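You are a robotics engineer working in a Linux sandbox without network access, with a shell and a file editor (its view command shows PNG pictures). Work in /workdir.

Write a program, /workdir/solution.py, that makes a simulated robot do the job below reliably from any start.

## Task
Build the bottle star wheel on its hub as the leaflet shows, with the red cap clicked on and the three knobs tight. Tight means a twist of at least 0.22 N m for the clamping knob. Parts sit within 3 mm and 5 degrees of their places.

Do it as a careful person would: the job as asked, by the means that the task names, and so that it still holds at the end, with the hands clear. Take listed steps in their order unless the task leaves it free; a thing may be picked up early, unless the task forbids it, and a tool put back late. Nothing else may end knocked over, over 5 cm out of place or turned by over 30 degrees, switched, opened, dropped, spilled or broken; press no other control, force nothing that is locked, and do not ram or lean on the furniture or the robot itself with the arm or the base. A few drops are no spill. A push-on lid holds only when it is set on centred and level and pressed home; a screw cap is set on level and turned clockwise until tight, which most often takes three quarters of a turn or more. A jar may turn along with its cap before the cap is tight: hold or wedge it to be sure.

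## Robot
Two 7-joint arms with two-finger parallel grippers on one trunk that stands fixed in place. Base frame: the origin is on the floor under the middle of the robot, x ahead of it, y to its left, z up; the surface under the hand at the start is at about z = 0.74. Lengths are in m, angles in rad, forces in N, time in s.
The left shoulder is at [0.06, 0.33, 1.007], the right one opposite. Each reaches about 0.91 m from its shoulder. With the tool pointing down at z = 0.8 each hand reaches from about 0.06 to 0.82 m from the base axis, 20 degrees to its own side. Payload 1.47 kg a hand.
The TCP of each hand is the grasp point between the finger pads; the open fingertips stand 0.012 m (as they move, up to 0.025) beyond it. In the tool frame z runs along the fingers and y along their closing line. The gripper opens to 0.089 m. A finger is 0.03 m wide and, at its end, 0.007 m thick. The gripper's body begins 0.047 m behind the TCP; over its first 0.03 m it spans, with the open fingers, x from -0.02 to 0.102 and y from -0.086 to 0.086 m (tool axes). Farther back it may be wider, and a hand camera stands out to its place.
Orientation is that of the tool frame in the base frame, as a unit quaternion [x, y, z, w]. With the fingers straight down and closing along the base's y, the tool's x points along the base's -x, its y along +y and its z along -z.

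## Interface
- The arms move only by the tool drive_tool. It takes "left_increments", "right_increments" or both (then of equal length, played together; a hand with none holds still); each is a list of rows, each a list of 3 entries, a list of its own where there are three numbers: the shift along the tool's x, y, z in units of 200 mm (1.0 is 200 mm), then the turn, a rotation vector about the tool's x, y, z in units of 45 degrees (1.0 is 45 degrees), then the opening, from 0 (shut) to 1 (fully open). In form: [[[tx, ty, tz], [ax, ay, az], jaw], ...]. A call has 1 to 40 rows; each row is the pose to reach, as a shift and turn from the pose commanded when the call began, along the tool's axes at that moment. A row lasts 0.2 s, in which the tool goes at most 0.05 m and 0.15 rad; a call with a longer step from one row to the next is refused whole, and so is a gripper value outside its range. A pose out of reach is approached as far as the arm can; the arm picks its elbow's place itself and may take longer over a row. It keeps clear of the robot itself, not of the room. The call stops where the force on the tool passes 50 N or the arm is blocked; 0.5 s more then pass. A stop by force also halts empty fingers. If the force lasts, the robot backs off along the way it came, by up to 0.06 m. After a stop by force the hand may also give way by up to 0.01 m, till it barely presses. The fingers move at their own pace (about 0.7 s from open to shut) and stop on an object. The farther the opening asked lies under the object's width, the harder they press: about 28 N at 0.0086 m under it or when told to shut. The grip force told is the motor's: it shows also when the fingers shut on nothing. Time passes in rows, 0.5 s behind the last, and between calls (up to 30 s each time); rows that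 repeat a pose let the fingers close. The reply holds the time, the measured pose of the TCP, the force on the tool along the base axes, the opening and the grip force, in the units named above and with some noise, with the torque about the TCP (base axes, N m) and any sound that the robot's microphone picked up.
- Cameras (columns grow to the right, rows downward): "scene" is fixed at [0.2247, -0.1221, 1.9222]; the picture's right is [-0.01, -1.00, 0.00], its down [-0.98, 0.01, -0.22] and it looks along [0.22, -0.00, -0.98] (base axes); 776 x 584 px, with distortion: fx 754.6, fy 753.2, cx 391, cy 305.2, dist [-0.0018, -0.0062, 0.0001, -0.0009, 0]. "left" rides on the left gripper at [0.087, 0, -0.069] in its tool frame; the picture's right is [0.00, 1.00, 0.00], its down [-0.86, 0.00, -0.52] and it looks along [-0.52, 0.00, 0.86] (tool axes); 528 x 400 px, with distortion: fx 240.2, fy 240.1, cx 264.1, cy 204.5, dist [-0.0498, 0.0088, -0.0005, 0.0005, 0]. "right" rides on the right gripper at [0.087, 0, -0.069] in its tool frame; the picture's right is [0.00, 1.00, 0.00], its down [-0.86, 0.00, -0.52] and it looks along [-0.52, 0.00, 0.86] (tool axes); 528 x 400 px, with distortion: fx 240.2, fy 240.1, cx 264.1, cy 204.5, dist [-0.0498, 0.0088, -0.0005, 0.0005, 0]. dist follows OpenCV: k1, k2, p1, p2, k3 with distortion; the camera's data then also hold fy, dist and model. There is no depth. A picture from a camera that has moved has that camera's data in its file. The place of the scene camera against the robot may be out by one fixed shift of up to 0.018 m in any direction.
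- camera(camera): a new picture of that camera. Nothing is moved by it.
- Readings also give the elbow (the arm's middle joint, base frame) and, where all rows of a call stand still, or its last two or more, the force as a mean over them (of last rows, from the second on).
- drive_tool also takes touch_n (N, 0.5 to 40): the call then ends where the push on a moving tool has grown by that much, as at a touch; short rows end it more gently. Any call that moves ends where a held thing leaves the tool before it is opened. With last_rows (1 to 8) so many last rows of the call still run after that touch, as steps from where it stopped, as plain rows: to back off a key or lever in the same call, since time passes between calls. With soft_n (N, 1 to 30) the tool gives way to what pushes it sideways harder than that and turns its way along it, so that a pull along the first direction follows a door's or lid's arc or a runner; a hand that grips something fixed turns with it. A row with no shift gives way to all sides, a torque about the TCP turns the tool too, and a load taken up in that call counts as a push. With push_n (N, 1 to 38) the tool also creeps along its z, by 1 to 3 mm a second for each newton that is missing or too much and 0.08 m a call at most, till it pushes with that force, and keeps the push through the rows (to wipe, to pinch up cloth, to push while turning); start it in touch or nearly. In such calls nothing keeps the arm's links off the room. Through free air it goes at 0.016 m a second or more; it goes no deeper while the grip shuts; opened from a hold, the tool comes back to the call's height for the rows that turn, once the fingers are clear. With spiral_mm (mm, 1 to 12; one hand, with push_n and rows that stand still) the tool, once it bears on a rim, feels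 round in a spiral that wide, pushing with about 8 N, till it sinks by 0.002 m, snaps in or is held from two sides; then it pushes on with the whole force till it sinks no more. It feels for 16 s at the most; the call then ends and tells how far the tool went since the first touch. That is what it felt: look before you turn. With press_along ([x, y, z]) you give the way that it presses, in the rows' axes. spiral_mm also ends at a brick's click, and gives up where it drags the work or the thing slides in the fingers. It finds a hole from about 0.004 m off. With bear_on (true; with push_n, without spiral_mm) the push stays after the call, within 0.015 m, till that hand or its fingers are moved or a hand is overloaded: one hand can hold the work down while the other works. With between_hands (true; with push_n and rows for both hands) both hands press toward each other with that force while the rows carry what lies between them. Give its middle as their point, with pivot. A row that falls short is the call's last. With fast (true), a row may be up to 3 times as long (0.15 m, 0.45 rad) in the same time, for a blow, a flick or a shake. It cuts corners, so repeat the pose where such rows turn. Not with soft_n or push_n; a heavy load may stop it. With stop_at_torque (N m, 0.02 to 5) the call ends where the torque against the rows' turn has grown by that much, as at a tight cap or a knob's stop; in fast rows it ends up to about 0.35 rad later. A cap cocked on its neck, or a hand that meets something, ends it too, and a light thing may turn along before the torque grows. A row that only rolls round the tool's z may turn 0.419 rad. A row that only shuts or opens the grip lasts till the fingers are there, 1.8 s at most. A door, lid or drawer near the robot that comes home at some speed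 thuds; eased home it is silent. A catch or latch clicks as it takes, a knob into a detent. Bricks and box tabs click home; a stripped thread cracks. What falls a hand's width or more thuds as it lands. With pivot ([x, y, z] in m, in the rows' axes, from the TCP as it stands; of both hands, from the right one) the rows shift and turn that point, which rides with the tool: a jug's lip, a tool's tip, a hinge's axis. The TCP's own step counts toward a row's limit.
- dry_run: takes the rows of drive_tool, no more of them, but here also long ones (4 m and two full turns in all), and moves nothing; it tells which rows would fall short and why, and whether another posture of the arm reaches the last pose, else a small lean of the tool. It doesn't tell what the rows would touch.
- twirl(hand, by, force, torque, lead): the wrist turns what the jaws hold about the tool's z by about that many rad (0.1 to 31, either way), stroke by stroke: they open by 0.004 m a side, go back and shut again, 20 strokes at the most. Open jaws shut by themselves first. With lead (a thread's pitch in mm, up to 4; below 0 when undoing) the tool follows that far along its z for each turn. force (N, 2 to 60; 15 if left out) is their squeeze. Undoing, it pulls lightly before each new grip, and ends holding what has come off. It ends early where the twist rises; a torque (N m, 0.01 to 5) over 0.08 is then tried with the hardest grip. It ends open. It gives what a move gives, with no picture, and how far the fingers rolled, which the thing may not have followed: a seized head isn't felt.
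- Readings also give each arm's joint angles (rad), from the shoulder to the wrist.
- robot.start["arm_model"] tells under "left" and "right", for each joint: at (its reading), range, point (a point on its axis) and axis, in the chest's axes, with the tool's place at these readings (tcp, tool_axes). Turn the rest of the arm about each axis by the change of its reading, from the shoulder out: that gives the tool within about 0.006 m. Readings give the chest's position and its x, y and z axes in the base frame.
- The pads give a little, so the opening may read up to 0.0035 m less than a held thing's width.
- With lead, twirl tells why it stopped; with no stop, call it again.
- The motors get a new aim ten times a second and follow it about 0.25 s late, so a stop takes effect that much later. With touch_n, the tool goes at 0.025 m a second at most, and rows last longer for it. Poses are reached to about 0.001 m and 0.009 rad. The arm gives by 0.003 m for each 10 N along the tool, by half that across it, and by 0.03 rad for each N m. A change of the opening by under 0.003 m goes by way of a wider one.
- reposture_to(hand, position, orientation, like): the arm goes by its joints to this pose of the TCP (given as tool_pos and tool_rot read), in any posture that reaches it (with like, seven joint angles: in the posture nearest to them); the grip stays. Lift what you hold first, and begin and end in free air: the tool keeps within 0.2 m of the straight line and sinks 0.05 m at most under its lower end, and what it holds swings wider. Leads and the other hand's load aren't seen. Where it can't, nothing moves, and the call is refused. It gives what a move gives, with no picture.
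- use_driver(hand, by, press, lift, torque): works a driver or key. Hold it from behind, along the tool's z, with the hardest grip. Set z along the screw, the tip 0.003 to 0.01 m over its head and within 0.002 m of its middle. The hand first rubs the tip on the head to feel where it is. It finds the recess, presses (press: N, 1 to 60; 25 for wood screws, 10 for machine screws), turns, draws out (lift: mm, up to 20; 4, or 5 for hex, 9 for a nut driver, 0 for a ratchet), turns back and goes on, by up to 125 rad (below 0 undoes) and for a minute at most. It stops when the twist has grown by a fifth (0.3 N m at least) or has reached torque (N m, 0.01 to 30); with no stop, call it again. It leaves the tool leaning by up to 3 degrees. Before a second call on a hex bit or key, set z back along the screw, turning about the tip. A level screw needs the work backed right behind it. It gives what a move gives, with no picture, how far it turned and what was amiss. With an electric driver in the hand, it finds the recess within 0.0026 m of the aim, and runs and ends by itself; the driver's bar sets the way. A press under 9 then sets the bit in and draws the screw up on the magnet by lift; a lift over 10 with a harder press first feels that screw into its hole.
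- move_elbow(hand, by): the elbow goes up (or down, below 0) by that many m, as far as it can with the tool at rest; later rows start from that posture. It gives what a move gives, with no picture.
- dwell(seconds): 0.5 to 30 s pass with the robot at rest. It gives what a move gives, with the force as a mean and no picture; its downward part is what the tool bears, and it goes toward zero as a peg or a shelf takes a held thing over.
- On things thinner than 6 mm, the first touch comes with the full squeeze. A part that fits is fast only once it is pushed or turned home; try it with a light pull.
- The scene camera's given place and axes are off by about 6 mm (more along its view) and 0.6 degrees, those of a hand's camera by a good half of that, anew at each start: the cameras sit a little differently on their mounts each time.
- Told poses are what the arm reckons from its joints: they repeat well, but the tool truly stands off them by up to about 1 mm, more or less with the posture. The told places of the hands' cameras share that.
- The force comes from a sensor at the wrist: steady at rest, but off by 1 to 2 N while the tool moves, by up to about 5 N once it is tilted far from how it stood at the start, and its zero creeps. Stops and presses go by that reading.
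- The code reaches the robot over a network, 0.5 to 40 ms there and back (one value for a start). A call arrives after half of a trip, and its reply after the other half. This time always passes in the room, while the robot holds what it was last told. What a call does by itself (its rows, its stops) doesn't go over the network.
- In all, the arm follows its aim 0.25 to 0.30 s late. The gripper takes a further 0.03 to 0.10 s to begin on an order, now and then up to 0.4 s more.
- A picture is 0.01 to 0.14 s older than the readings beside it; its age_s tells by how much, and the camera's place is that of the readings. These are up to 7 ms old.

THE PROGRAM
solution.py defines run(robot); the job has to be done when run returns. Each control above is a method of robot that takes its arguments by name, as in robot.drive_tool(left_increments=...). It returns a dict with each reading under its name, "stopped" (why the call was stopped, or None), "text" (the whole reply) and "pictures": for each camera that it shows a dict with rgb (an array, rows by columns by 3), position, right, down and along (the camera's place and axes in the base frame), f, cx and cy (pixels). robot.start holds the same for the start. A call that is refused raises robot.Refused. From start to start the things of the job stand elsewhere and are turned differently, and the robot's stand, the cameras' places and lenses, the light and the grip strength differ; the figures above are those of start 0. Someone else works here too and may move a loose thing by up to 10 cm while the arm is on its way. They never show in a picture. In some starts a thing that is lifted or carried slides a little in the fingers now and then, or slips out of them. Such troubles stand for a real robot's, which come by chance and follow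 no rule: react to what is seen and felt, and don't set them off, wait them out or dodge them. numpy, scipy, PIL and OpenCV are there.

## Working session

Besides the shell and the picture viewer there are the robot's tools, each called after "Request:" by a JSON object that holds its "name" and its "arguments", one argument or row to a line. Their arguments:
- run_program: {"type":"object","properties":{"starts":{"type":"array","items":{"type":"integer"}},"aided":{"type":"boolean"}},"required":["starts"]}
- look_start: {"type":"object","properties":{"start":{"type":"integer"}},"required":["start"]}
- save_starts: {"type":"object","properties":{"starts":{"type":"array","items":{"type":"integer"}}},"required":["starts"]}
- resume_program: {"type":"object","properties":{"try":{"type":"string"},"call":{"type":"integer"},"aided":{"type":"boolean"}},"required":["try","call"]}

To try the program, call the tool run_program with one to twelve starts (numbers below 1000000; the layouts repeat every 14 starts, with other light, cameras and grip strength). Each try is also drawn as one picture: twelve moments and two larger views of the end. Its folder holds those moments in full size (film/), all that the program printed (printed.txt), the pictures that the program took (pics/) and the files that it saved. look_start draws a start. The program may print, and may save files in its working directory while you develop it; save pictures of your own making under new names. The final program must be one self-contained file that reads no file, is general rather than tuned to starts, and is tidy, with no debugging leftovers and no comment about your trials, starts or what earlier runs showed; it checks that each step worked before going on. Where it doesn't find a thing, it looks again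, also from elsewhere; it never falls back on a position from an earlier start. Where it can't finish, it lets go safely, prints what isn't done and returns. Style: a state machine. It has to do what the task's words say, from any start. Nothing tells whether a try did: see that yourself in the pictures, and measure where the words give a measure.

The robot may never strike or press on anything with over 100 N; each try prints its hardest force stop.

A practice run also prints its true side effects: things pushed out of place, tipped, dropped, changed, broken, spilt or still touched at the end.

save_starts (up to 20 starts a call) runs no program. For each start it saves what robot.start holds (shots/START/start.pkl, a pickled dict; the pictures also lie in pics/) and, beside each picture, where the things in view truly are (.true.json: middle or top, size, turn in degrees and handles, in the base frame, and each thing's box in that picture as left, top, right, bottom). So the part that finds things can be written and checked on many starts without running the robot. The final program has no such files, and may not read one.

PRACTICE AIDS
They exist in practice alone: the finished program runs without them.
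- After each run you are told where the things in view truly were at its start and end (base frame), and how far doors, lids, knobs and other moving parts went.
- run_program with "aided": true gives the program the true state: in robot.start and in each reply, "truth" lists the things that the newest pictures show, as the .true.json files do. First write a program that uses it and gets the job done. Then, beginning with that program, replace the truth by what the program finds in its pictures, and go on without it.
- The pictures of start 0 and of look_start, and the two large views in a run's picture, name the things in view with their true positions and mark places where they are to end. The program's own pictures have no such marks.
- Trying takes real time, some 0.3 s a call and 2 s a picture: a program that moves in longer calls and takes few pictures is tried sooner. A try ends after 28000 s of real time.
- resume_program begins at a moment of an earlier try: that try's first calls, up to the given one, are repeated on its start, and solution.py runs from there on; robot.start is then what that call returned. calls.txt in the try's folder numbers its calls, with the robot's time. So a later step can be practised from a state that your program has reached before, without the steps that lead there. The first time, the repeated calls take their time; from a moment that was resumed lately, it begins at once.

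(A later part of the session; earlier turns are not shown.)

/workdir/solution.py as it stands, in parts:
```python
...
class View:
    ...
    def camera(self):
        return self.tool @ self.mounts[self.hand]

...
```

```bash
cd /workdir && cat dev/mk.sh; cat dev/devhooks.py; ls -t dev/x_* | head; cat runs/039_start109/printed.txt | head -40; tail -40 runs/039_start109/solution.py; grep -n "CAP\b" dev/src/10_shapes.py; grep -n "def cap\|red cap" -A8 dev/src/10_shapes.py | head -50
```

```text
#!/bin/bash
# mk.sh [STOP_AFTER] [state.pkl] : dev build.  mk.sh final : build without dev lines
cd /workdir
if [ "$1" = final ]; then cat dev/src/*.py | grep -v '#dev$' | sed 's/ or len(bench.fitted) >= STOP_AFTER//' > solution.py
else
cat dev/src/*.py dev/devhooks.py > solution.py
echo "STOP_AFTER = ${1:-99}; MOST_SETBACKS = ${TROUBLES:-4}; MOST_SURVEYS = ${SURVEYS:-3}; MOST_MOVES = ${MOVES:-30}" >> solution.py
python3 - "$2" "$3" >> solution.py <<'PY'
import sys,zlib,base64
blob=base64.b64encode(zlib.compress(open(sys.argv[1],'rb').read())).decode() if sys.argv[1] else None
print(f'BLOB = {blob!r}')
if sys.argv[2]: print(open(sys.argv[2]).read())
else: print('''
def run(robot):
    b = DEV.restore(robot, BLOB) if BLOB else Builder(robot)
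    try: b.run(b.choose if BLOB else b.survey)
    except Exception:
        DEV.note("CRASH", _tb.format_exc()); print("CRASH", _tb.format_exc()[-600:])
    print("fitted", len(b.bench.fitted), "real %.0f cpu %.0f" % (_time.time() - DEV.t0, _time.process_time()))
''')
PY
fi
python3 -m py_compile solution.py && echo built $(wc -l < solution.py)


# ---- dev hooks (not in the final program)
import pickle as _pickle, time as _time, base64 as _b64, zlib as _zlib, traceback as _tb
np.set_printoptions(precision=2, suppress=True, linewidth=220)
def _show(T): return np.r_[T[:3, 3] * 1000, np.degrees([heading(T), lean(T)])].round(1)
class _Dev:
    calls = 0; clock = 0; log = None; t0 = _time.time()
    def fmt(self, a):
        if isinstance(a, np.ndarray) and a.shape == (4, 4): return ' '.join(str(_show(a)).split())
        if isinstance(a, np.ndarray): return ' '.join(str(a).split())
        if isinstance(a, (float, np.floating)): return '%.3g' % a
        return str(a)
    def note(self, *a):
        if self.log is None: self.log = open('log.txt', 'w')
        self.log.write('%d %.0f ' % (self.calls, self.clock) + ' '.join(self.fmt(x) for x in a) + '\n'); self.log.flush()
    def things(self, tag, things):
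        for t in things: self.note(tag, t.shape.name, t.pose, t.merit)
    def called(self, rig, control, arm=None):
        self.calls += 1
        if arm:
            with open('views.txt', 'a') as f: f.write(' '.join(map(str, [self.calls, arm.opening, *arm.offset, *arm.joints])) + '\n')
        if control != 'camera':
            r = rig.readings; self.clock = r['clock']
            extra = [l[:400] for l in r['text'].split('\n') if l.strip() and 'joints allow' not in l and 'stops so far' not in l and not l.startswith(('left_', 'right_', 'clock', 'chest', 'stopped in'))]
            if extra: self.note('    TEXT', control, extra, [k for k in r if 'joints allow' not in k and not k.startswith(('left_', 'right_', 'clock', 'chest', 'stopped', 'text', 'pictures'))])
    def feel(self, tag, arm, why=None):
        self.note(tag, arm.pose[:3, 3] * 1e3, 'F', arm.reading('contact_force'), 'Tq', arm.reading('wrist_torque'), 'op %.1f' % (arm.opening * 1e3), arm.reading('grasp_force'), why and why[:90])
    def snapshot(self, b):
        be = b.bench; idx = lambda t: be.things.index(t)
        s = dict(things=[(t.shape.name, t.pose, t.loose, t.merit, t.moves) for t in be.things], fitted=[idx(t) for t in be.fitted], wall=np.packbits(be.wall), top=np.packbits(be.top),
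                 mounts=dict(be.rig.mounts), arms=[(a.hand, a.aim, a.jaw, a.offset) for a in be.arms], calls=self.calls, unsure=be.unsure,
                 start={k: be.rig.robot.start[k] for k in ('arm_model', 'chest position', 'chest axes')}, heard=be.rig.heard, extra={k: v for k, v in vars(b).items() if isinstance(v, (int, float, bool))})
        _pickle.dump(s, open('state_%04d.pkl' % self.calls, 'wb'))
    def restore(self, robot, blob):
        s = _pickle.loads(_zlib.decompress(_b64.b64decode(blob)))
        for k, v in s['start'].items(): robot.start[k] = v
        b = Builder(robot); be = b.bench; shapes = {x.name: x for x in LARGE + SMALL}
        for n, p, l, m, mv in s['things']:
            be.things.append(Thing(shapes[n], p, l, m)); be.things[-1].moves = mv; be.things[-1].pose = p
        be.fitted += [be.things[i] for i in s['fitted']]
        un = lambda x: np.unpackbits(x)[:be.wall.size].reshape(be.wall.shape) > 0
        be.wall, be.top, be.unsure = un(s['wall']), un(s['top']), s['unsure']
        be.ready = True; be.rig.mounts.update(s['mounts']); by = {a.hand: a for a in be.arms}
        be.arms[:] = [by[a[0]] for a in s['arms']]
        for h, aim, jaw, off in s['arms']: by[h].aim, by[h].jaw, by[h].offset = aim, jaw, off
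        vars(b).update(s["extra"]); be.rig.heard = s.get("heard", "snap" if len(be.fitted) > 12 else ""); self.calls = s['calls']
        return b
DEV = _Dev()
dev/x_cap.py
dev/x_drop.py
dev/x_elb.py
dev/x_dry.py
open None [0.4787, -0.0995, 0.874] [-0.5, 1.1, -0.2] 0.0404 
up None [0.4797, -0.0998, 0.8982] [-0.2, 0.6, -0.1] 0.0404 
shut None [0.4797, -0.0997, 0.8982] [-0.2, 0.6, -0.2] 0.0 
down None [0.48, -0.0993, 0.8921] [-0.6, 0.4, 1.2] 0.0 stopped in row 6 (right hand): the force
push snap [0.4799, -0.0992, 0.8906] [-9.1, -4.9, 24.3] 0.0 
up None [0.4792, -0.0998, 0.9034] [-0.4, 0.5, 0.1] 0.0 
down None [0.4796, -0.1002, 0.8909] [-0.4, 0.5, 0.1] 0.0 stopped in row 9 (right hand): the force
up None [0.4794, -0.1002, 0.9147] [-0.6, 0.7, 0.2] 0.0 
open None [0.4794, -0.1002, 0.9147] [-0.5, 0.6, 0.0] 0.0888 
[{'name': 'shaft cap', 'centre': [0.48, -0.1, 0.858], 'size': [0.03, 0.03, 0.016], 'yaw': -17.0, 'tilt': 0, 'foot_top_z': [0.85, 0.866]}]
def run(robot):
    def go(tag, rows, **k):
        r = robot.drive_tool(right_increments=rows, **k)
        print(tag, r.get('heard'), r['right_tool_pos'], r['right_contact_force'], r['right_opening'], (r['stopped'] or '')[:40])
    z = lambda d, jaw: [[0, 0, d / 0.2], [0, 0, 0], jaw]
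    go('open', [z(0, 0.45)])
    go('up', [z(-0.008 * k, 0.45) for k in (1, 2, 3, 3)])
    go('shut', [z(0, 0)])
    go('down', [z(0.002 * k, 0) for k in range(1, 14)], touch_n=4)
    go('push', [z(0, 0)] * 8, push_n=25)
    go('up', [z(-0.008 * k, 0) for k in (1, 2, 3, 3)])
    go('down', [z(0.002 * k, 0) for k in range(1, 20)], touch_n=4)
    go('up', [z(-0.008 * k, 0) for k in (1, 2, 3, 3)])
    go('open', [z(0, 1)])
    print([t for t in robot.camera(camera='right').get('truth', []) if 'cap' in str(t)])
189:CAP = Shape("red cap", [Prism(0.4, 11, circle(14.6), [circle(7.7)]), Prism(11, 15.6, circle(14.6))], 1.5, 0, "red")
189:CAP = Shape("red cap", [Prism(0.4, 11, circle(14.6), [circle(7.7)]), Prism(11, 15.6, circle(14.6))], 1.5, 0, "red")
190-WASHER = Shape("washer", [Prism(0, 2.6, circle(10.6), [circle(4.8, sides=16)])], 1.2, 0, "brass")
191-KNOB = Shape("knob", [Prism(0.3, 27.1, circle(7.7, sides=24), [circle(4.3, sides=16)]),
192-                      Prism(27.1, 40, knob_outline())], 1.2, 6)
193-
194-
195-class Thing:
196-    """A shape at a pose; a loose thing is a part that is not on the hub yet."""
197-
```

```bash
cd /workdir && grep -h "CHECK red" runs/0[23]*_start*/log.txt | cut -c1-100 | head -70; grep -h "== press_cap" -A3 runs/03[2]*_start*/log.txt | cut -c1-160 | head -40
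```

```text
487 794   CHECK red cap [ 0.12 -0.18 0.2 -1.17 10.24 3.49] 0.732
417 688   CHECK red cap [-0.25 -0.19 -0.3 -1.91 -4.16 93.47] 0.747
438 720   CHECK red cap [ -0.01 0.32 -0.76 5.87 -3.25 -52.12] 0.763
573 992   CHECK red cap [ -0.26 -0.06 -0.75 7.4 1.61 -29.09] 0.75
456 735   CHECK red cap [ 0.19 0.38 -0.1 -0.09 8.72 35.51] 0.783
550 904   CHECK red cap [ 0.17 0.54 -0.08 6.47 -3. 93.93] 0.803
780 1288   CHECK red cap [-0.25 0.2 -0.74 5.8 -0.8 12.1 ] 0.771
502 859   CHECK red cap [-0.34 -0.22 -0.74 2.18 1.68 75.32] 0.758
498 828   CHECK red cap [ 0.2 -0.34 -0.53 -26.28 -18.16 -28.43] 0.752
483 752   CHECK red cap [-0.34 0.18 -0.7 0.43 -7.91 59.94] 0.712
469 773   CHECK red cap [ -0.22 -0.14 -0.61 2.66 10.78 -26.75] 0.791
483 791   CHECK red cap [-0.29 0.19 -0.76 -3.92 7.09 63.18] 0.732
602 986   CHECK red cap [ -0.29 0.1 -0.11 -0.06 -3.48 -19.68] 0.726
520 863   CHECK red cap [ 0.05 -0.41 -0.7 -8.29 -8.35 15.65] 0.718
770 1236   CHECK red cap [ 0.04 -0.16 -0.06 -6.02 -12.23 91.35] 0.756
714 1226   CHECK red cap [-0.14 0.28 -0.11 0.76 3.59 10.05] 0.792
689 1170   CHECK red cap [-0.6 -0.15 -0.28 2.76 5.41 26.95] 0.797
652 1084   CHECK red cap [ -0.17 0.25 -0.46 -2.11 3.56 -14.35] 0.761
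470 793   CHECK red cap [-0.19 0.34 -0.8 5.66 -0.16 50.86] 0.75
533 861   CHECK red cap [ 0.24 0.06 -0.24 5.51 6.3 3.47] 0.214
539 873   CHECK red cap [-0.05 0.29 -0.4 -7.2 -5.97 42.39] 0.86
445 756   CHECK red cap [ -0.08 0.22 -0.09 3.69 1.4 -51.52] 0.782
739 1200   CHECK red cap [ 0.12 -0.24 -0.06 -14.13 -8.11 31.24] 0.773
484 827   CHECK red cap [-0.51 -0.06 -0.57 0.69 -4.9 4.19] 0.71
516 858   CHECK red cap [ -0.44 0.04 -1.25 1.37 3.09 -12.32] 0.713
552 947   CHECK red cap [ 0.36 -0.03 -0.8 -25.44 -17.85 -33.38] 0.762
561 961   CHECK red cap [ 0.09 -0.17 -0.44 -29.53 -8.75 9.65] 0.621
462 767   CHECK red cap [ 0.22 0.4 -0.2 0.14 -5.57 -7.17] 0.762
516 834   CHECK red cap [ 0.24 -0.16 -0.31 -0.72 14.78 94.4 ] 0.618
514 840   CHECK red cap [ 0.14 0.05 0.07 -4.29 6.16 -39.05] 0.222
520 851   CHECK red cap [-0.28 0.34 -0.68 -3.51 -1.03 11.16] 0.843
597 960   CHECK red cap [ 0.2 -0.35 -0.94 -36.84 -14.51 -36.17] 0.769
496 813   CHECK red cap [-0.22 -0.07 -0.4 2.79 -5.26 -8.74] 0.777
546 940 == press_cap
547 942     TEXT drive_tool ['heard: snap'] ['heard']
547 942    pushed [ 579.66 -199.68 878.73] F [-12.1 -2.8 24.8] Tq [-0.28 0.38 -0.05] op 29.6 27.4 None
548 943 == release
--
555 954 == press_cap
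556 957     TEXT drive_tool ['heard: snap'] ['heard']
556 957    pushed [ 580.91 -200.93 874.59] F [-10.3 -2.8 22.2] Tq [-0.13 0.3 -0.02] op 29.5 27.6 None
557 958 == release
--
456 760 == press_cap
457 762     TEXT drive_tool ['heard: snap'] ['heard']
457 762    pushed [529.79 -49.82 876.16] F [-8.1 -6.3 23.1] Tq [-0.13 0.27 0.06] op 30.0 27.9 None
458 763 == release
--
510 827 == press_cap
511 829     TEXT drive_tool ['heard: snap'] ['heard']
511 829    pushed [482.32 -99.4 874.98] F [-5.7 -4.7 23.8] Tq [-0.03 0.08 -0.03] op 29.7 27.2 None
512 830 == release
--
508 833 == press_cap
509 835     TEXT drive_tool ['heard: snap'] ['heard']
509 835    pushed [ 531.05 -150.03 874.92] F [-10.1 -4.2 24.9] Tq [-0.01 0.17 -0.03] op 29.6 27.6 None
510 836 == release
--
591 953 == press_cap
592 955     TEXT drive_tool ['heard: snap'] ['heard']
592 955    pushed [ 530.49 -149.13 874.72] F [-12. -4.1 25.1] Tq [-0.07 0.16 0.02] op 29.9 27.7 None
593 956 == release
--
490 806 == press_cap
491 808     TEXT drive_tool ['heard: snap'] ['heard']
491 808    pushed [ 531.32 -149.4 874.46] F [-5.1 7.6 23. ] Tq [ 0.16 0.13 -0.04] op 29.5 28.0 None
492 809 == release
```

```bash
cd /workdir && cp -r dev/src dev/src_040 && sed -n '515,535p' runs/040_start147/calls.txt && cat > dev/x_lib.py <<'EOF'
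def tools(robot, hand):
    def go(tag, rows, **k):
        r = robot.drive_tool(**{hand + '_increments': rows}, **k)
        print(tag, r.get('heard'), [round(1e3 * v, 1) for v in r[hand + '_tool_pos']], r[hand + '_contact_force'], r[hand + '_wrist_torque'], r[hand + '_opening'], (r['stopped'] or '')[:30])
        return r
    z = lambda d, jaw: [[0, 0, d / 0.2], [0, 0, 0], jaw]
    def truth():
        print([{k: t[k] for k in t if k in ('name', 'centre', 'tilt', 'foot_top_z')} for t in robot.camera(camera=hand).get('truth', []) if 'cap' in t['name'] or 'disc' in t['name']])
    return go, z, truth
EOF
cat dev/x_lib.py > solution.py; cat >> solution.py <<'EOF'
def run(robot):
    go, z, truth = tools(robot, 'left')
    go('open', [z(0, 1)]); truth()
    for n, k in ((25, dict(soft_n=2)), (35, dict(soft_n=2))):
        go('shut', [z(0, 0)])
        go('down', [z(0.002 * k, 0) for k in range(1, 16)], touch_n=4)
        go('push', [z(0, 0)] * 8, push_n=n, **k)
        go('ease', [z(0, 0)] * 3, push_n=1)
        go('up', [z(-0.008 * k, 0) for k in (1, 2, 2)])
        go('open', [z(0, 1)]); truth()
EOF
```

```text
515 901.8 s camera
516 902.9 s move_elbow
517 905.9 s drive_tool
518 905.9 s camera
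519 907.0 s drive_tool
520 908.5 s drive_tool
521 909.5 s drive_tool
522 910.7 s drive_tool
523 912.1 s drive_tool
524 913.6 s drive_tool
525 915.0 s drive_tool
526 916.4 s drive_tool
527 919.5 s drive_tool
528 921.6 s drive_tool
529 922.8 s drive_tool
530 924.0 s drive_tool
531 925.1 s drive_tool
532 925.2 s camera
533 929.7 s drive_tool
534 932.7 s reposture_to
535 935.9 s drive_tool
```

Request:
{"name": "resume_program", "arguments": {
  "try": "040_start147",
  "call": 531,
  "aided": true
}}

```text
start 147: the program ran to its end; ended at 946 s after 16 calls; force stops 0; side effects: none; picture: runs/041_start147/film.png
truly, at the start (base frame, m): star plate middle [0.575, 0.22, 0.764], turned -82.0 degrees; star plate middle [0.565, -0.415, 0.759], turned 67.0 degrees; pocket pad middle [0.537, 0.389, 0.775], turned -28.0 degrees; pocket pad middle [0.392, 0.13, 0.775], turned 118.0 degrees; pocket pad middle [0.285, 0.015, 0.775], turned 42.0 degrees; pocket pad middle [0.394, 0.186, 0.775], turned 146.0 degrees; pocket pad middle [0.375, 0.201, 0.755], turned -180.0 degrees; pocket pad middle [0.367, 0.455, 0.775], turned 115.0 degrees; spacer middle [0.287, 0.246, 0.755], turned -170.0 degrees; brass washer middle [0.33, 0.033, 0.759], turned -90.0 degrees; spacer middle [0.437, -0.029, 0.755], turned -56.0 degrees; brass washer middle [0.33, -0.02, 0.759], turned -90.0 degrees; spacer middle [0.471, 0.071, 0.755], turned 128.0 degrees; brass washer middle [0.33, -0.073, 0.759], turned -90.0 degrees; clamp disc middle [0.453, -0.408, 0.75], turned -68.0 degrees; clamping knob middle [0.667, -0.092, 0.756], turned -107.0 degrees
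truly, at the end (base frame, m): star plate middle [0.53, -0.05, 0.781], turned -90.0 degrees; star plate middle [0.53, -0.05, 0.823], turned 89.0 degrees; pocket pad middle [0.469, -0.085, 0.81], turned -150.0 degrees; pocket pad middle [0.591, -0.016, 0.81], turned 30.0 degrees; pocket pad middle [0.531, 0.02, 0.81], turned 90.0 degrees; pocket pad middle [0.47, -0.014, 0.81], turned 149.0 degrees; pocket pad middle [0.591, -0.086, 0.81], turned -31.0 degrees; pocket pad middle [0.529, -0.12, 0.81], turned -90.0 degrees; brass washer middle [0.33, 0.033, 0.759], turned -90.0 degrees; brass washer middle [0.33, -0.02, 0.759], turned -90.0 degrees; brass washer middle [0.33, -0.073, 0.759], turned -90.0 degrees; clamp disc middle [0.53, -0.05, 0.839], turned -90.0 degrees; clamping knob middle [0.678, -0.158, 0.757], turned -168.0 degrees; clamping knob middle [0.387, -0.087, 0.76], turned -75.0 degrees; clamping knob middle [0.394, -0.282, 0.76], turned -88.0 degrees; shaft cap middle [0.53, -0.05, 0.86], turned -62.0 degrees
open None [530.2, -49.8, 904.7] [0.0, -0.1, -0.6] [0.01, -0.01, 0.01] 0.0888 
[{'name': 'clamp disc', 'centre': [0.53, -0.05, 0.839], 'tilt': 0, 'foot_top_z': [0.829, 0.849]}]
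shut None [530.1, -49.8, 904.6] [0.1, 0.0, -0.6] [-0.01, 0.0, 0.01] 0.0 
down None [529.7, -49.9, 891.8] [0.1, -0.3, 0.0] [0.01, 0.01, 0.01] 0.0 stopped in row 9 (left hand): 
push None [529.5, -49.9, 891.6] [-2.0, 2.2, 25.1] [0.11, 0.09, -0.01] 0.0 
ease None [527.5, -48.1, 891.8] [1.2, -1.5, 4.4] [-0.1, -0.04, 0.03] 0.0 
up None [526.0, -46.1, 904.0] [0.2, -0.2, -0.6] [0.02, 0.03, 0.0] 0.0 
open None [526.1, -46.2, 904.0] [0.1, -0.2, -0.7] [0.03, 0.01, 0.01] 0.0888 
[{'name': 'clamp disc', 'centre': [0.53, -0.05, 0.839], 'tilt': 0, 'foot_top_z': [0.829, 0.849]}]
shut None [526.1, -46.2, 904.0] [0.3, -0.4, -0.5] [0.04, 0.05, 0.01] 0.0 
down None [526.7, -46.8, 891.9] [0.0, 0.0, 0.6] [0.0, -0.01, 0.01] 0.0 stopped in row 9 (left hand): 
push None [526.2, -46.4, 891.4] [-0.6, 1.3, 33.4] [-0.03, 0.01, -0.02] 0.0 
ease None [523.1, -43.5, 892.0] [2.9, -3.5, 5.6] [-0.11, -0.06, 0.03] 0.0 
up None [521.1, -41.1, 901.5] [0.2, -0.3, -0.6] [0.04, 0.04, 0.01] 0.0 
open None [521.1, -41.1, 901.4] [0.3, -0.2, -0.7] [0.03, 0.05, 0.01] 0.0888 
[{'name': 'clamp disc', 'centre': [0.53, -0.05, 0.839], 'tilt': 0, 'foot_top_z': [0.829, 0.849]}]
```

```bash
cd /workdir && ls runs/041_start147/pics runs/040_start147/pics | tail -30; python3 dev/crop.py cap.png 040_start147:515:532:0.53,-0.05,0.86; cat dev/crop.py
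```

```text
695_left.json
695_left.png
697_left.json
697_left.png
731_right.json
731_right.png
733_right.json
733_right.png
740_right.json
740_right.png
743_right.json
743_right.png
749_right.json
749_right.png
752_right.json
752_right.png
754_right.json
754_right.png
759_right.json
759_right.png
761_right.json
761_right.png

runs/041_start147/pics:
583_left.json
583_left.png
590_left.json
590_left.png
597_left.json
597_left.png
# crop.py out  run:call_from:call_to:x,y,z(mm) ...   rows of crops round a point
_n=__name__; __name__='x'; exec(open('/workdir/dev/simplan.py').read())
rows=[]
for a in sys.argv[2:]:
    run,c0,c1,p=a.split(':'); R=Run(run); R.mounts.update(R.state(max(int(c1),R.states[0]))['mounts']); p=np.array(p.split(','),float)*1e-3; ims=[]
    for c in [c for c in R.files if int(c0)<=c<=int(c1)][-4:]:
        v=R.view(c); q=v.project(p); h=v.focal[0]*0.045/np.linalg.norm(v.camera[:3,3]-p); z=125/h
        ims.append(cv2.warpAffine(v.rgb,np.array([[z,0,125-q[0]*z],[0,z,125-q[1]*z]]),(250,250),flags=cv2.INTER_CUBIC))
    rows.append(np.hstack(ims+[np.zeros((250,250,3),np.uint8)]*(4-len(ims))))
cv2.imwrite('/workdir/view/'+sys.argv[1],np.vstack(rows)[...,::-1])
```

```bash
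cd /workdir && python3 dev/crop.py cap.png 040_start147:514:532:530,-50,860 040_start105:496:512:530,-50,860 040_start152:568:584:630,-150,860; python3 - <<'EOF'
import cv2, numpy as np, glob
fs=sorted(glob.glob('runs/040_start147/pics/*.png')); 
print([f for f in fs if '/5' in f][-14:])
EOF
```

```text
['runs/040_start147/pics/541_right.png', 'runs/040_start147/pics/543_right.png', 'runs/040_start147/pics/549_right.png', 'runs/040_start147/pics/551_right.png', 'runs/040_start147/pics/553_right.png', 'runs/040_start147/pics/556_left.png', 'runs/040_start147/pics/558_left.png', 'runs/040_start147/pics/563_left.png', 'runs/040_start147/pics/566_left.png', 'runs/040_start147/pics/581_left.png', 'runs/040_start147/pics/585_left.png', 'runs/040_start147/pics/587_left.png', 'runs/040_start147/pics/592_left.png', 'runs/040_start147/pics/595_left.png']
```

View /workdir/view/cap.png

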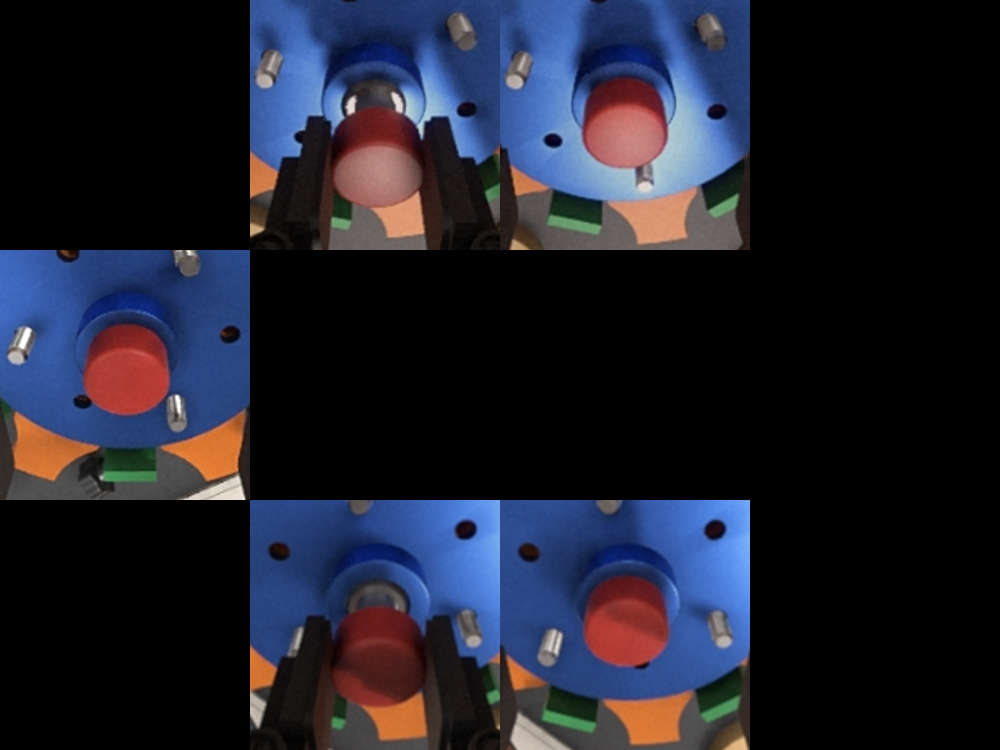

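```bash
cd /workdir && cat dev/x_lib.py > solution.py; cat >> solution.py <<'EOF'
def run(robot):
    go, z, truth = tools(robot, 'left')
    go('open', [z(0, 0.5)])
    go('down', [z(0.005 * k, 0.5) for k in (1, 2, 3, 4, 5, 5)])
    go('shut', [z(0, 0)])
    for i in range(7):
        go('pull', [z(-0.001, 0)] * 3)
    go('down', [z(0.001 * k, 0) for k in range(1, 12)], touch_n=3)
    for n in (8, 12, 16, 20, 25):
        go('push %d' % n, [z(0, 0)] * 6, push_n=n)
    go('ease', [z(0, 0)] * 3, push_n=1)
    go('open', [z(0, 0.5)])
    go('up', [z(-0.008 * k, 0.5) for k in (1, 2, 3, 4, 4)])
EOF
```

```text
(no output)
```

Request:
{"name": "resume_program", "arguments": {
  "try": "040_start147",
  "call": 531
}}

```text
start 147: the program ran to its end; ended at 953 s after 19 calls; force stops 0; side effects: none; picture: runs/042_start147/film.png
truly, at the start (base frame, m): star plate middle [0.575, 0.22, 0.764], turned -82.0 degrees; star plate middle [0.565, -0.415, 0.759], turned 67.0 degrees; pocket pad middle [0.537, 0.389, 0.775], turned -28.0 degrees; pocket pad middle [0.392, 0.13, 0.775], turned 118.0 degrees; pocket pad middle [0.285, 0.015, 0.775], turned 42.0 degrees; pocket pad middle [0.394, 0.186, 0.775], turned 146.0 degrees; pocket pad middle [0.375, 0.201, 0.755], turned -180.0 degrees; pocket pad middle [0.367, 0.455, 0.775], turned 115.0 degrees; spacer middle [0.287, 0.246, 0.755], turned -170.0 degrees; brass washer middle [0.33, 0.033, 0.759], turned -90.0 degrees; spacer middle [0.437, -0.029, 0.755], turned -56.0 degrees; brass washer middle [0.33, -0.02, 0.759], turned -90.0 degrees; spacer middle [0.471, 0.071, 0.755], turned 128.0 degrees; brass washer middle [0.33, -0.073, 0.759], turned -90.0 degrees; clamp disc middle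 [0.453, -0.408, 0.75], turned -68.0 degrees; clamping knob middle [0.667, -0.092, 0.756], turned -107.0 degrees
truly, at the end (base frame, m): star plate middle [0.53, -0.05, 0.781], turned -90.0 degrees; star plate middle [0.53, -0.05, 0.823], turned 89.0 degrees; pocket pad middle [0.469, -0.085, 0.81], turned -150.0 degrees; pocket pad middle [0.591, -0.016, 0.81], turned 30.0 degrees; pocket pad middle [0.531, 0.02, 0.81], turned 90.0 degrees; pocket pad middle [0.47, -0.014, 0.81], turned 149.0 degrees; pocket pad middle [0.591, -0.086, 0.81], turned -31.0 degrees; pocket pad middle [0.529, -0.12, 0.81], turned -90.0 degrees; brass washer middle [0.33, 0.033, 0.759], turned -90.0 degrees; brass washer middle [0.33, -0.02, 0.759], turned -90.0 degrees; brass washer middle [0.33, -0.073, 0.759], turned -90.0 degrees; clamp disc middle [0.53, -0.05, 0.839], turned -90.0 degrees; clamping knob middle [0.678, -0.158, 0.757], turned -168.0 degrees; clamping knob middle [0.387, -0.087, 0.76], turned -75.0 degrees; clamping knob middle [0.394, -0.282, 0.76], turned -88.0 degrees; shaft cap middle [0.53, -0.05, 0.858], turned -60.0 degrees
open None [530.2, -49.8, 904.7] [0.0, -0.1, -0.6] [0.01, -0.01, 0.01] 0.0439 
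down None [529.7, -49.8, 879.4] [0.0, -0.1, -0.6] [0.0, 0.0, 0.01] 0.0439 
shut None [530.4, -49.6, 879.8] [2.2, 0.3, -0.2] [0.0, -0.05, 0.01] 0.0297 
pull None [530.4, -49.6, 879.8] [4.2, -1.6, -0.4] [-0.02, -0.08, 0.01] 0.0297 
pull None [530.5, -49.6, 879.8] [2.7, -0.7, -1.1] [-0.04, -0.08, 0.01] 0.0297 
pull None [530.4, -49.6, 879.8] [5.4, -2.8, -3.5] [-0.06, -0.13, -0.01] 0.0297 
pull None [530.5, -49.6, 879.8] [4.0, -1.9, -4.3] [-0.07, -0.12, 0.0] 0.0297 
pull None [530.5, -49.6, 879.8] [4.6, -2.4, -5.7] [-0.07, -0.15, -0.01] 0.0297 
pull pop [529.6, -50.6, 885.5] [0.1, -0.2, -0.9] [0.02, 0.02, 0.01] 0.0297 
pull None [529.9, -50.1, 886.7] [0.3, -0.4, -0.7] [0.05, 0.04, 0.01] 0.0297 
down None [530.1, -49.8, 879.6] [0.1, 0.3, 0.6] [-0.02, 0.02, 0.0] 0.0297 stopped in row 11 (left hand):
push 8 None [530.5, -49.9, 879.4] [-2.5, 2.9, 8.1] [0.06, 0.1, 0.01] 0.0297 
push 12 snap [530.2, -49.5, 878.4] [-4.9, 4.6, 12.3] [0.12, 0.14, 0.0] 0.0297 
push 16 None [530.2, -49.4, 878.4] [-6.0, 5.6, 15.2] [0.14, 0.24, -0.03] 0.0297 
push 20 None [530.2, -49.5, 878.2] [-8.1, 7.4, 19.5] [0.19, 0.24, -0.04] 0.0297 
push 25 None [530.8, -51.3, 873.7] [-8.5, 6.8, 23.5] [0.14, 0.22, -0.02] 0.0297 
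ease None [530.7, -51.3, 873.7] [1.6, -2.7, 0.8] [-0.05, -0.16, 0.01] 0.0297 
open None [529.8, -49.6, 873.2] [0.0, -0.2, -0.4] [0.01, -0.01, 0.01] 0.0446 
up None [530.1, -49.6, 905.9] [0.2, -0.2, -0.7] [0.02, 0.02, 0.01] 0.0446
```

```bash
cd /workdir; grep -ho "'heard: [^']*'" runs/*/log.txt | sort | uniq -c; grep -l "heard: pop\|, pop" runs/*/log.txt; grep -n "seen\|PLAN.*cap\|TROUBLE" runs/040_start147/log.txt runs/040_start105/log.txt | grep -B2 -A3 TROUBLE | cut -c1-220
```

```text
      1 'heard: pop'
     42 'heard: snap'
     13 'heard: thud'
      1 'heard: thud, thud'
runs/017_start20/log.txt
runs/040_start147/log.txt:375:479 838 PLAN right red cap [ 510.7 -201.9 739.3 -0.1 0. ] -> [530.1 -50.1 850. -0. 0. ] seat w 29.6 droop 0 tool [ 510.7 -201.9 769. -60. 180. ] tilt 0.00504
runs/040_start147/log.txt:377:483 842   seen [ -0.37 0.21 -0.16 -10.4 1.47 18.74] 0.224 [0.8]
runs/040_start147/log.txt:378:483 842 TROUBLE the red cap is not where it was 
runs/040_start147/log.txt:383:492 855 PLAN right red cap [ 510.8 -202.1 739.8 116. 0. ] -> [530.1 -50.1 850. 120. 0. ] seat w 29.6 droop 0 tool [ 510.8 -202.1 769.5 -105. 180. ] tilt -0.0039
runs/040_start147/log.txt:385:496 867   seen [-0.14 0.47 -0.51 -2.68 -5.22 12.22] 0.224 [0.79]
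runs/040_start147/log.txt:386:496 867 TROUBLE the red cap is not where it was 
runs/040_start147/log.txt:391:505 880 PLAN left red cap [ 510.7 -202.1 739.6 -2.1 0. ] -> [530.1 -50.1 850. -0. 0. ] seat w 29.6 droop 0 tool [ 510.7 -202.1 769.3 -75. 180. ] tilt 0.000704
runs/040_start147/log.txt:394:510 895   seen [ -0.26 0.29 -0.17 -1.64 -2.34 -22.27] 0.767 [0.8]
runs/040_start147/log.txt:419:538 937   seen [ -0.08 0.02 0.46 4.65 12.16 -18.52] 0.608 [0.63]
--
runs/040_start105/log.txt:371:470 780 PLAN right red cap [ 509.9 -201.1 739.4 -0. 0. ] -> [529.2 -49.2 850. 0. 0. ] seat w 29.6 droop 0 tool [ 509.9 -201.1 769.1 -75. 180. ] tilt 0.00777
runs/040_start105/log.txt:373:474 786   seen [ -0.22 -0.34 0.28 -15.57 2.88 39.36] 0.236 [0.82]
runs/040_start105/log.txt:374:474 786 TROUBLE the red cap is not where it was 
runs/040_start105/log.txt:379:483 799 PLAN right red cap [ 510. -201.1 739.2 0. 0. ] -> [529.2 -49.2 850. 0. 0. ] seat w 29.6 droop 0 tool [ 510. -201.1 768.9 150. 180. ] tilt -0.00561
runs/040_start105/log.txt:381:487 803   seen [ 0.21 -0.14 -0.28 0.81 5.6 36.05] 0.605 [0.82]
runs/040_start105/log.txt:404:516 842   seen [ -0.06 0.08 0.61 -9.46 -7.42 -27.47] 0.644 [0.65]
```

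```bash
cd /workdir && grep -n "def right_way_round" -A28 dev/src/2*.py; grep -n "def merit" -A25 dev/src/2*.py; python3 dev/crop.py cap.png 040_start147:480:483:510,-202,748 040_start147:493:496:510,-202,748 040_start147:506:510:510,-202,748 040_start105:471:474:510,-201,748
```

```text
dev/src/25_finder.py:84:def right_way_round(pose, views):
dev/src/25_finder.py-85-    """A factor on the merit of the cap: its open end has a dark middle, and its closed end has none."""
dev/src/25_finder.py-86-    votes = 0
dev/src/25_finder.py-87-    for view in views:
dev/src/25_finder.py-88-        facing = unit(view.camera[:3, 3] - pose[:3, 3]) @ pose[:3, 2]
dev/src/25_finder.py-89-        rings = view.project(apply(pose, [np.c_[circle(radius * MM), np.full(32, CAP.height * (facing > 0))] for radius in (3.5, 11.5)]))
dev/src/25_finder.py-90-        middle, rim = np.median(view.sample(view.tones, rings)[..., 0], 1) + 1
dev/src/25_finder.py-91-        votes += facing ** 3 * np.clip(middle / rim - 0.85, -0.15, 0.15) * view.sees(rings).all()
dev/src/25_finder.py-92-    return np.interp(votes, (-0.02, 0), (0.3, 1))
dev/src/25_finder.py-93-
dev/src/25_finder.py-94-
dev/src/25_finder.py-95-def merit(shape, pose, views, others):
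dev/src/25_finder.py-96-    """How well the views bear out a pose: the share of edges found, less any wrong colour."""
dev/src/25_finder.py-97-    outlines = [Outline(shape, pose, view, others, 2) for view in views]
dev/src/25_finder.py-98-    colour = min(1, 0.25 + share_of(OWN_PAINTS[shape], shape, pose, views, others))
dev/src/25_finder.py-99-    return agreement([o for o in outlines if len(o.points)], pose) * colour * (right_way_round(pose, views) if shape is CAP else 1)
dev/src/25_finder.py-100-
dev/src/25_finder.py-101-
dev/src/25_finder.py-102-def credit(shape, pose, views, others):
dev/src/25_finder.py-103-    """A factor on the merit of a plain part: a spacer glints in places, a knob has dark sides, a washer is golden."""
dev/src/25_finder.py-104-    if shape not in TELLTALES:
dev/src/25_finder.py-105-        return 1
dev/src/25_finder.py-106-    paint, bounds = TELLTALES[shape]
dev/src/25_finder.py-107-    return np.interp(share_of([paint], shape, pose, views, others), bounds, (0.6, 1, 1, 0.6))
dev/src/25_finder.py-108-
dev/src/25_finder.py-109-
dev/src/25_finder.py-110-def best_views(views, point, others, count):
dev/src/25_finder.py-111-    """The views that show the point largest and unhidden."""
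dev/src/25_finder.py-112-    def rank(view):
dev/src/25_finder.py:95:def merit(shape, pose, views, others):
dev/src/25_finder.py-96-    """How well the views bear out a pose: the share of edges found, less any wrong colour."""
dev/src/25_finder.py-97-    outlines = [Outline(shape, pose, view, others, 2) for view in views]
dev/src/25_finder.py-98-    colour = min(1, 0.25 + share_of(OWN_PAINTS[shape], shape, pose, views, others))
dev/src/25_finder.py-99-    return agreement([o for o in outlines if len(o.points)], pose) * colour * (right_way_round(pose, views) if shape is CAP else 1)
dev/src/25_finder.py-100-
dev/src/25_finder.py-101-
dev/src/25_finder.py-102-def credit(shape, pose, views, others):
dev/src/25_finder.py-103-    """A factor on the merit of a plain part: a spacer glints in places, a knob has dark sides, a washer is golden."""
dev/src/25_finder.py-104-    if shape not in TELLTALES:
dev/src/25_finder.py-105-        return 1
dev/src/25_finder.py-106-    paint, bounds = TELLTALES[shape]
dev/src/25_finder.py-107-    return np.interp(share_of([paint], shape, pose, views, others), bounds, (0.6, 1, 1, 0.6))
dev/src/25_finder.py-108-
dev/src/25_finder.py-109-
dev/src/25_finder.py-110-def best_views(views, point, others, count):
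dev/src/25_finder.py-111-    """The views that show the point largest and unhidden."""
dev/src/25_finder.py-112-    def rank(view):
dev/src/25_finder.py-113-        pixel = view.project(point[None])
dev/src/25_finder.py-114-        ring = pixel + 12 * circle(1, sides=4)
dev/src/25_finder.py-115-        shown = view.sees(np.vstack([pixel, ring])).mean() - 0.5 * hidden_by(others, point[None], view.camera[:3, 3])[0]
dev/src/25_finder.py-116-        return shown / np.linalg.norm(view.camera[:3, 3] - point)
dev/src/25_finder.py-117-
dev/src/25_finder.py-118-    ranks = np.array([rank(view) for view in views])
dev/src/25_finder.py-119-    return [views[k] for k in np.argsort(-ranks)[:count] if ranks[k] > 0]
dev/src/25_finder.py-120-
```

View /workdir/view/cap.png

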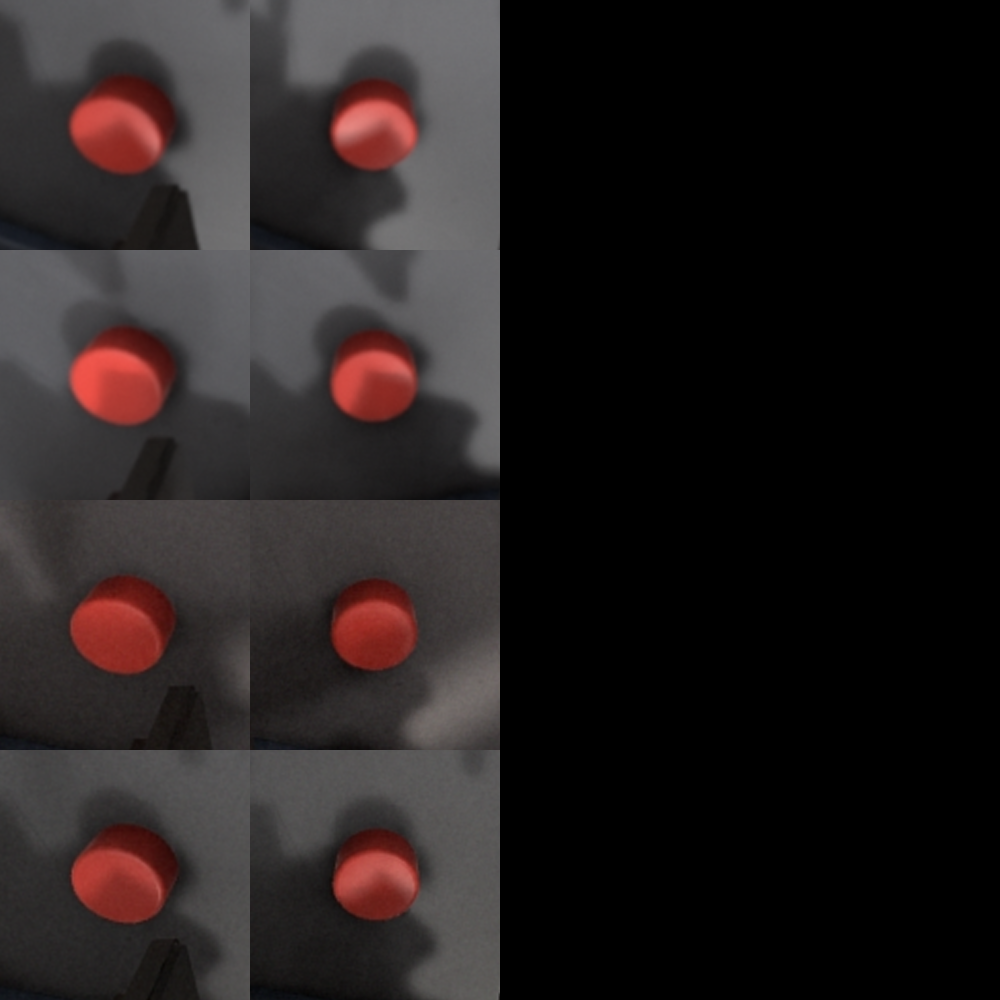

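```bash
cd /workdir && cat dev/simplan.py | head -60; grep -n "red cap" runs/026_start22/log.txt | cut -c1-170 | head -30
```

```text
_n=__name__; __name__='x'; exec(open('/workdir/dev/replay.py').read()); __name__=_n
class FakeRobot:
    def __init__(s,L): s.start=pickle.load(open(f'/workdir/shots/{L}/start.pkl','rb'))
def bench_of(L):
    f=[f for f in glob.glob('/workdir/dev/cache/r_*.pkl') if int(f[-6:-4])%14==L][0]; T,top,wall=pickle.load(open(f,'rb'))
    b=Bench(FakeRobot(L)); b.things=[Thing(SHAPES[n],p,l,m) for n,p,l,m in T]; b.top,b.wall=top,wall; return b
tl=lambda T:'%.0f'%np.degrees(np.arctan2(T[2,0],-T[2,2]))
def simulate(L,b=None,stop=None):
    b=b or bench_of(L); out=[]; T0=time.time()
    while len(out)<45:
        seats=b.seats()
        if not seats or seats[0].shape is stop: break
        if not any(t.loose and t.shape is seats[0].shape for t in b.things): out.append('MISSING '+seats[0].shape.name); break
        t0=time.time()
        try: plan=b.planner(0).next_move(seats)
        except Trouble as e: out.append('FAIL '+str(e)+str([show(t.pose).round() for t in b.things if t.loose and t.shape is seats[0].shape])); break
        t=plan.thing; b.arms.sort(key=lambda a:a is not plan.arm)
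        d=f'{plan.arm.hand[0].upper()}:{t.shape.name.split()[-1]}'
        if t.shape is PLATE:
            d+='(D%.0f psi%.0f%s)'%(plan.droop/DEG,heading(plan.goal)/DEG,' out' if plan.hold[0,0]>0 else '')
            if lean(t.pose)<2*DEG and t.pose[2,3]>0.752 and b.missing([RISER]*2): b.things.append(Thing(RISER,upright((*t.pose[:2,3],TABLE_Z))))
        elif not plan.seat: d+='[%.0f>%.0f w%.0f tilt %s>%s %s to %s]'%(lean(t.pose)/DEG,lean(plan.goal)/DEG,plan.width/MM,tl(t.pose@plan.hold),tl(plan.goal@plan.hold),(t.middle[:2]*100).round().astype(int),(plan.goal[:2,3]*100).round().astype(int))
        elif t.shape is PAD: d+='%.0f'%(plan.width/MM)
        if time.time()-t0>4: d+='<%.0fs>'%(time.time()-t0)
        out.append(d)
        if plan.seat: t.pose=plan.goal; b.count_as_fitted(t,plan.seat)
        else: t.pose=plan.goal; t.moves+=1
    print(L," ".join(o for o in out if "(" in o or "FAIL" in o or "MISS" in o or "<" in o or '[' in o),len(out),'%.0fs'%(time.time()-T0),flush=True); return b
if __name__=='__main__':
  for L in map(int,sys.argv[1:]): simulate(L)
def state_bench(run,call=9999):
    import zlib,base64
    R=Run(run); f=R.dir+'/state_%04d.pkl'%max(c for c in R.states if c<=call)
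    return DEV.restore(FakeRobot(R.start%14),base64.b64encode(zlib.compress(open(f,'rb').read()))).bench
1:0 0 TODO ['clamp disc', 'red cap', 'washer', 'washer', 'knob']
43:112 162 small red cap [ 358.6 -399.5 738.9 -1.4 0. ] 0.86
67:112 162 KNOWN red cap [ 358.6 -399.5 738.9 -1.4 0. ] 0.86
116:200 321 small red cap [ 358.5 -399.7 739. -3.4 0. ] 0.84
142:204 361 KNOWN red cap [ 358.5 -399.7 739. -3.4 0. ] 0.84
469:585 967 PLAN right red cap [ 358.5 -399.7 739. -3.4 0. ] -> [580.6 -49.3 850. 0. 0. ] seat w 29.6 droop 0 tool [ 358.5 -399.7 768.7 135. 180. ] tilt 0.00735
479:596 984 DROP red cap in align [ 459.71 -240.01 873.8 ] F [-0.5 0.6 -0.6] Tq [-0.1 -0.07 0.02] op 29.7 24.2 None
487:610 1003 small red cap [ 431. -272.1 753.6 65.7 86.1] 0.741
489:610 1003 PLAN right red cap [ 431. -272.1 753.6 65.7 86.1] -> [ 499.4 -186.3 754.4 169.3 90. ] table w 29.6 droop 0 tool [ 439.4 -270.6 774.1 49.3 164.5] tilt 3.87
502:632 1042 small red cap [ 497.1 -202.6 755. -9.4 90. ] 0.643
504:632 1042 PLAN right red cap [ 497.1 -202.6 755. -9.4 90. ] -> [ 528. -207.1 754.5 -129.4 90. ] table w 29.6 droop 0 tool [ 498.4 -194.7 769.7 -99.4 180. ] tilt -0.003
517:655 1085 small red cap [ 527.8 -206.9 754.9 -130.1 90. ] 0.696
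519:655 1085 PLAN right red cap [ 527.8 -206.9 754.9 -130.1 90. ] -> [ 534. -212. 740. 71.5 0. ] table w 29.6 droop 0 tool [ 549.4 -225. 771.7 -40. 150. ] tilt -30
532:672 1110 PLAN right red cap [ 533.9 -212.9 740.2 72.3 0.1] -> [580.6 -49.3 850. 60. 0. ] seat w 29.6 droop 0 tool [ 534. -212.9 769.9 -105. 179.9] tilt 0.0775
561:706 1172 TROUBLE the red cap did not click on 
570:715 1183 PLAN right red cap [ 534. -213.6 740.7 73.2 2.3] -> [580.6 -49.3 850. 60. 0. ] seat w 29.6 droop 0 tool [ 533.5 -214.6 770.4 30. 177.7] tilt 1.98
574:719 1191 PLAN right red cap [ 533.6 -214.3 739.6 74. 1.4] -> [580.6 -49.3 850. 0. 0. ] seat w 29.6 droop 0 tool [ 534.3 -214.5 769.3 -120. 178.6] tilt 0.25
609:762 1294 TROUBLE the red cap does not go onto its seat 
619:773 1312 PLAN right red cap [ 534.4 -214.1 740.6 75.8 2.4] -> [580.6 -49.3 850. 90. 0. ] seat w 29.6 droop 0 tool [ 533.7 -215.1 770.3 -30. 177.6] tilt 0.17
654:820 1412 TROUBLE the red cap does not go onto its seat 
663:829 1422 PLAN right red cap [ 533.9 -214.6 739.9 81. 2. ] -> [580.6 -49.3 850. -60. 0. ] seat w 29.6 droop 0 tool [ 534.6 -215.4 769.6 -60. 178. ] tilt -1.91
698:871 1519 TROUBLE the red cap does not go onto its seat 
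708:881 1535 PLAN right red cap [ 534.4 -214.3 740. 83.6 2. ] -> [580.6 -49.3 850. 90. 0. ] seat w 29.6 droop 0 tool [ 534.9 -215.2 769.6 -105. 178. ] tilt -1.44
743:929 1634 TROUBLE the red cap does not go onto its seat 
752:938 1644 PLAN right red cap [ 534.6 -214.9 740.1 85.3 2.3] -> [580.6 -49.3 850. 150. 0. ] seat w 29.6 droop 0 tool [ 534.2 -216. 769.8 -120. 177.7] tilt -2.25
787:982 1738 TROUBLE the red cap does not go onto its seat 
796:991 1749 PLAN right red cap [ 533.9 -214.8 740.7 89.2 2.9] -> [ 580.6 -49.3 850. -150. 0. ] seat w 29.6 droop 0 tool [ 533.2 -216. 770.4 120. 177.1] tilt 1.41
814:1014 1790 TROUBLE the red cap did not click on 
824:1024 1806 PLAN right red cap [ 532.7 -213.4 740.2 81.1 2.6] -> [580.6 -49.3 850. 0. 0. ] seat w 29.6 droop 0 tool [ 531.6 -212.8 769.9 -105. 177.4] tilt 0.625
859:1066 1910 TROUBLE the red cap does not go onto its seat 
```

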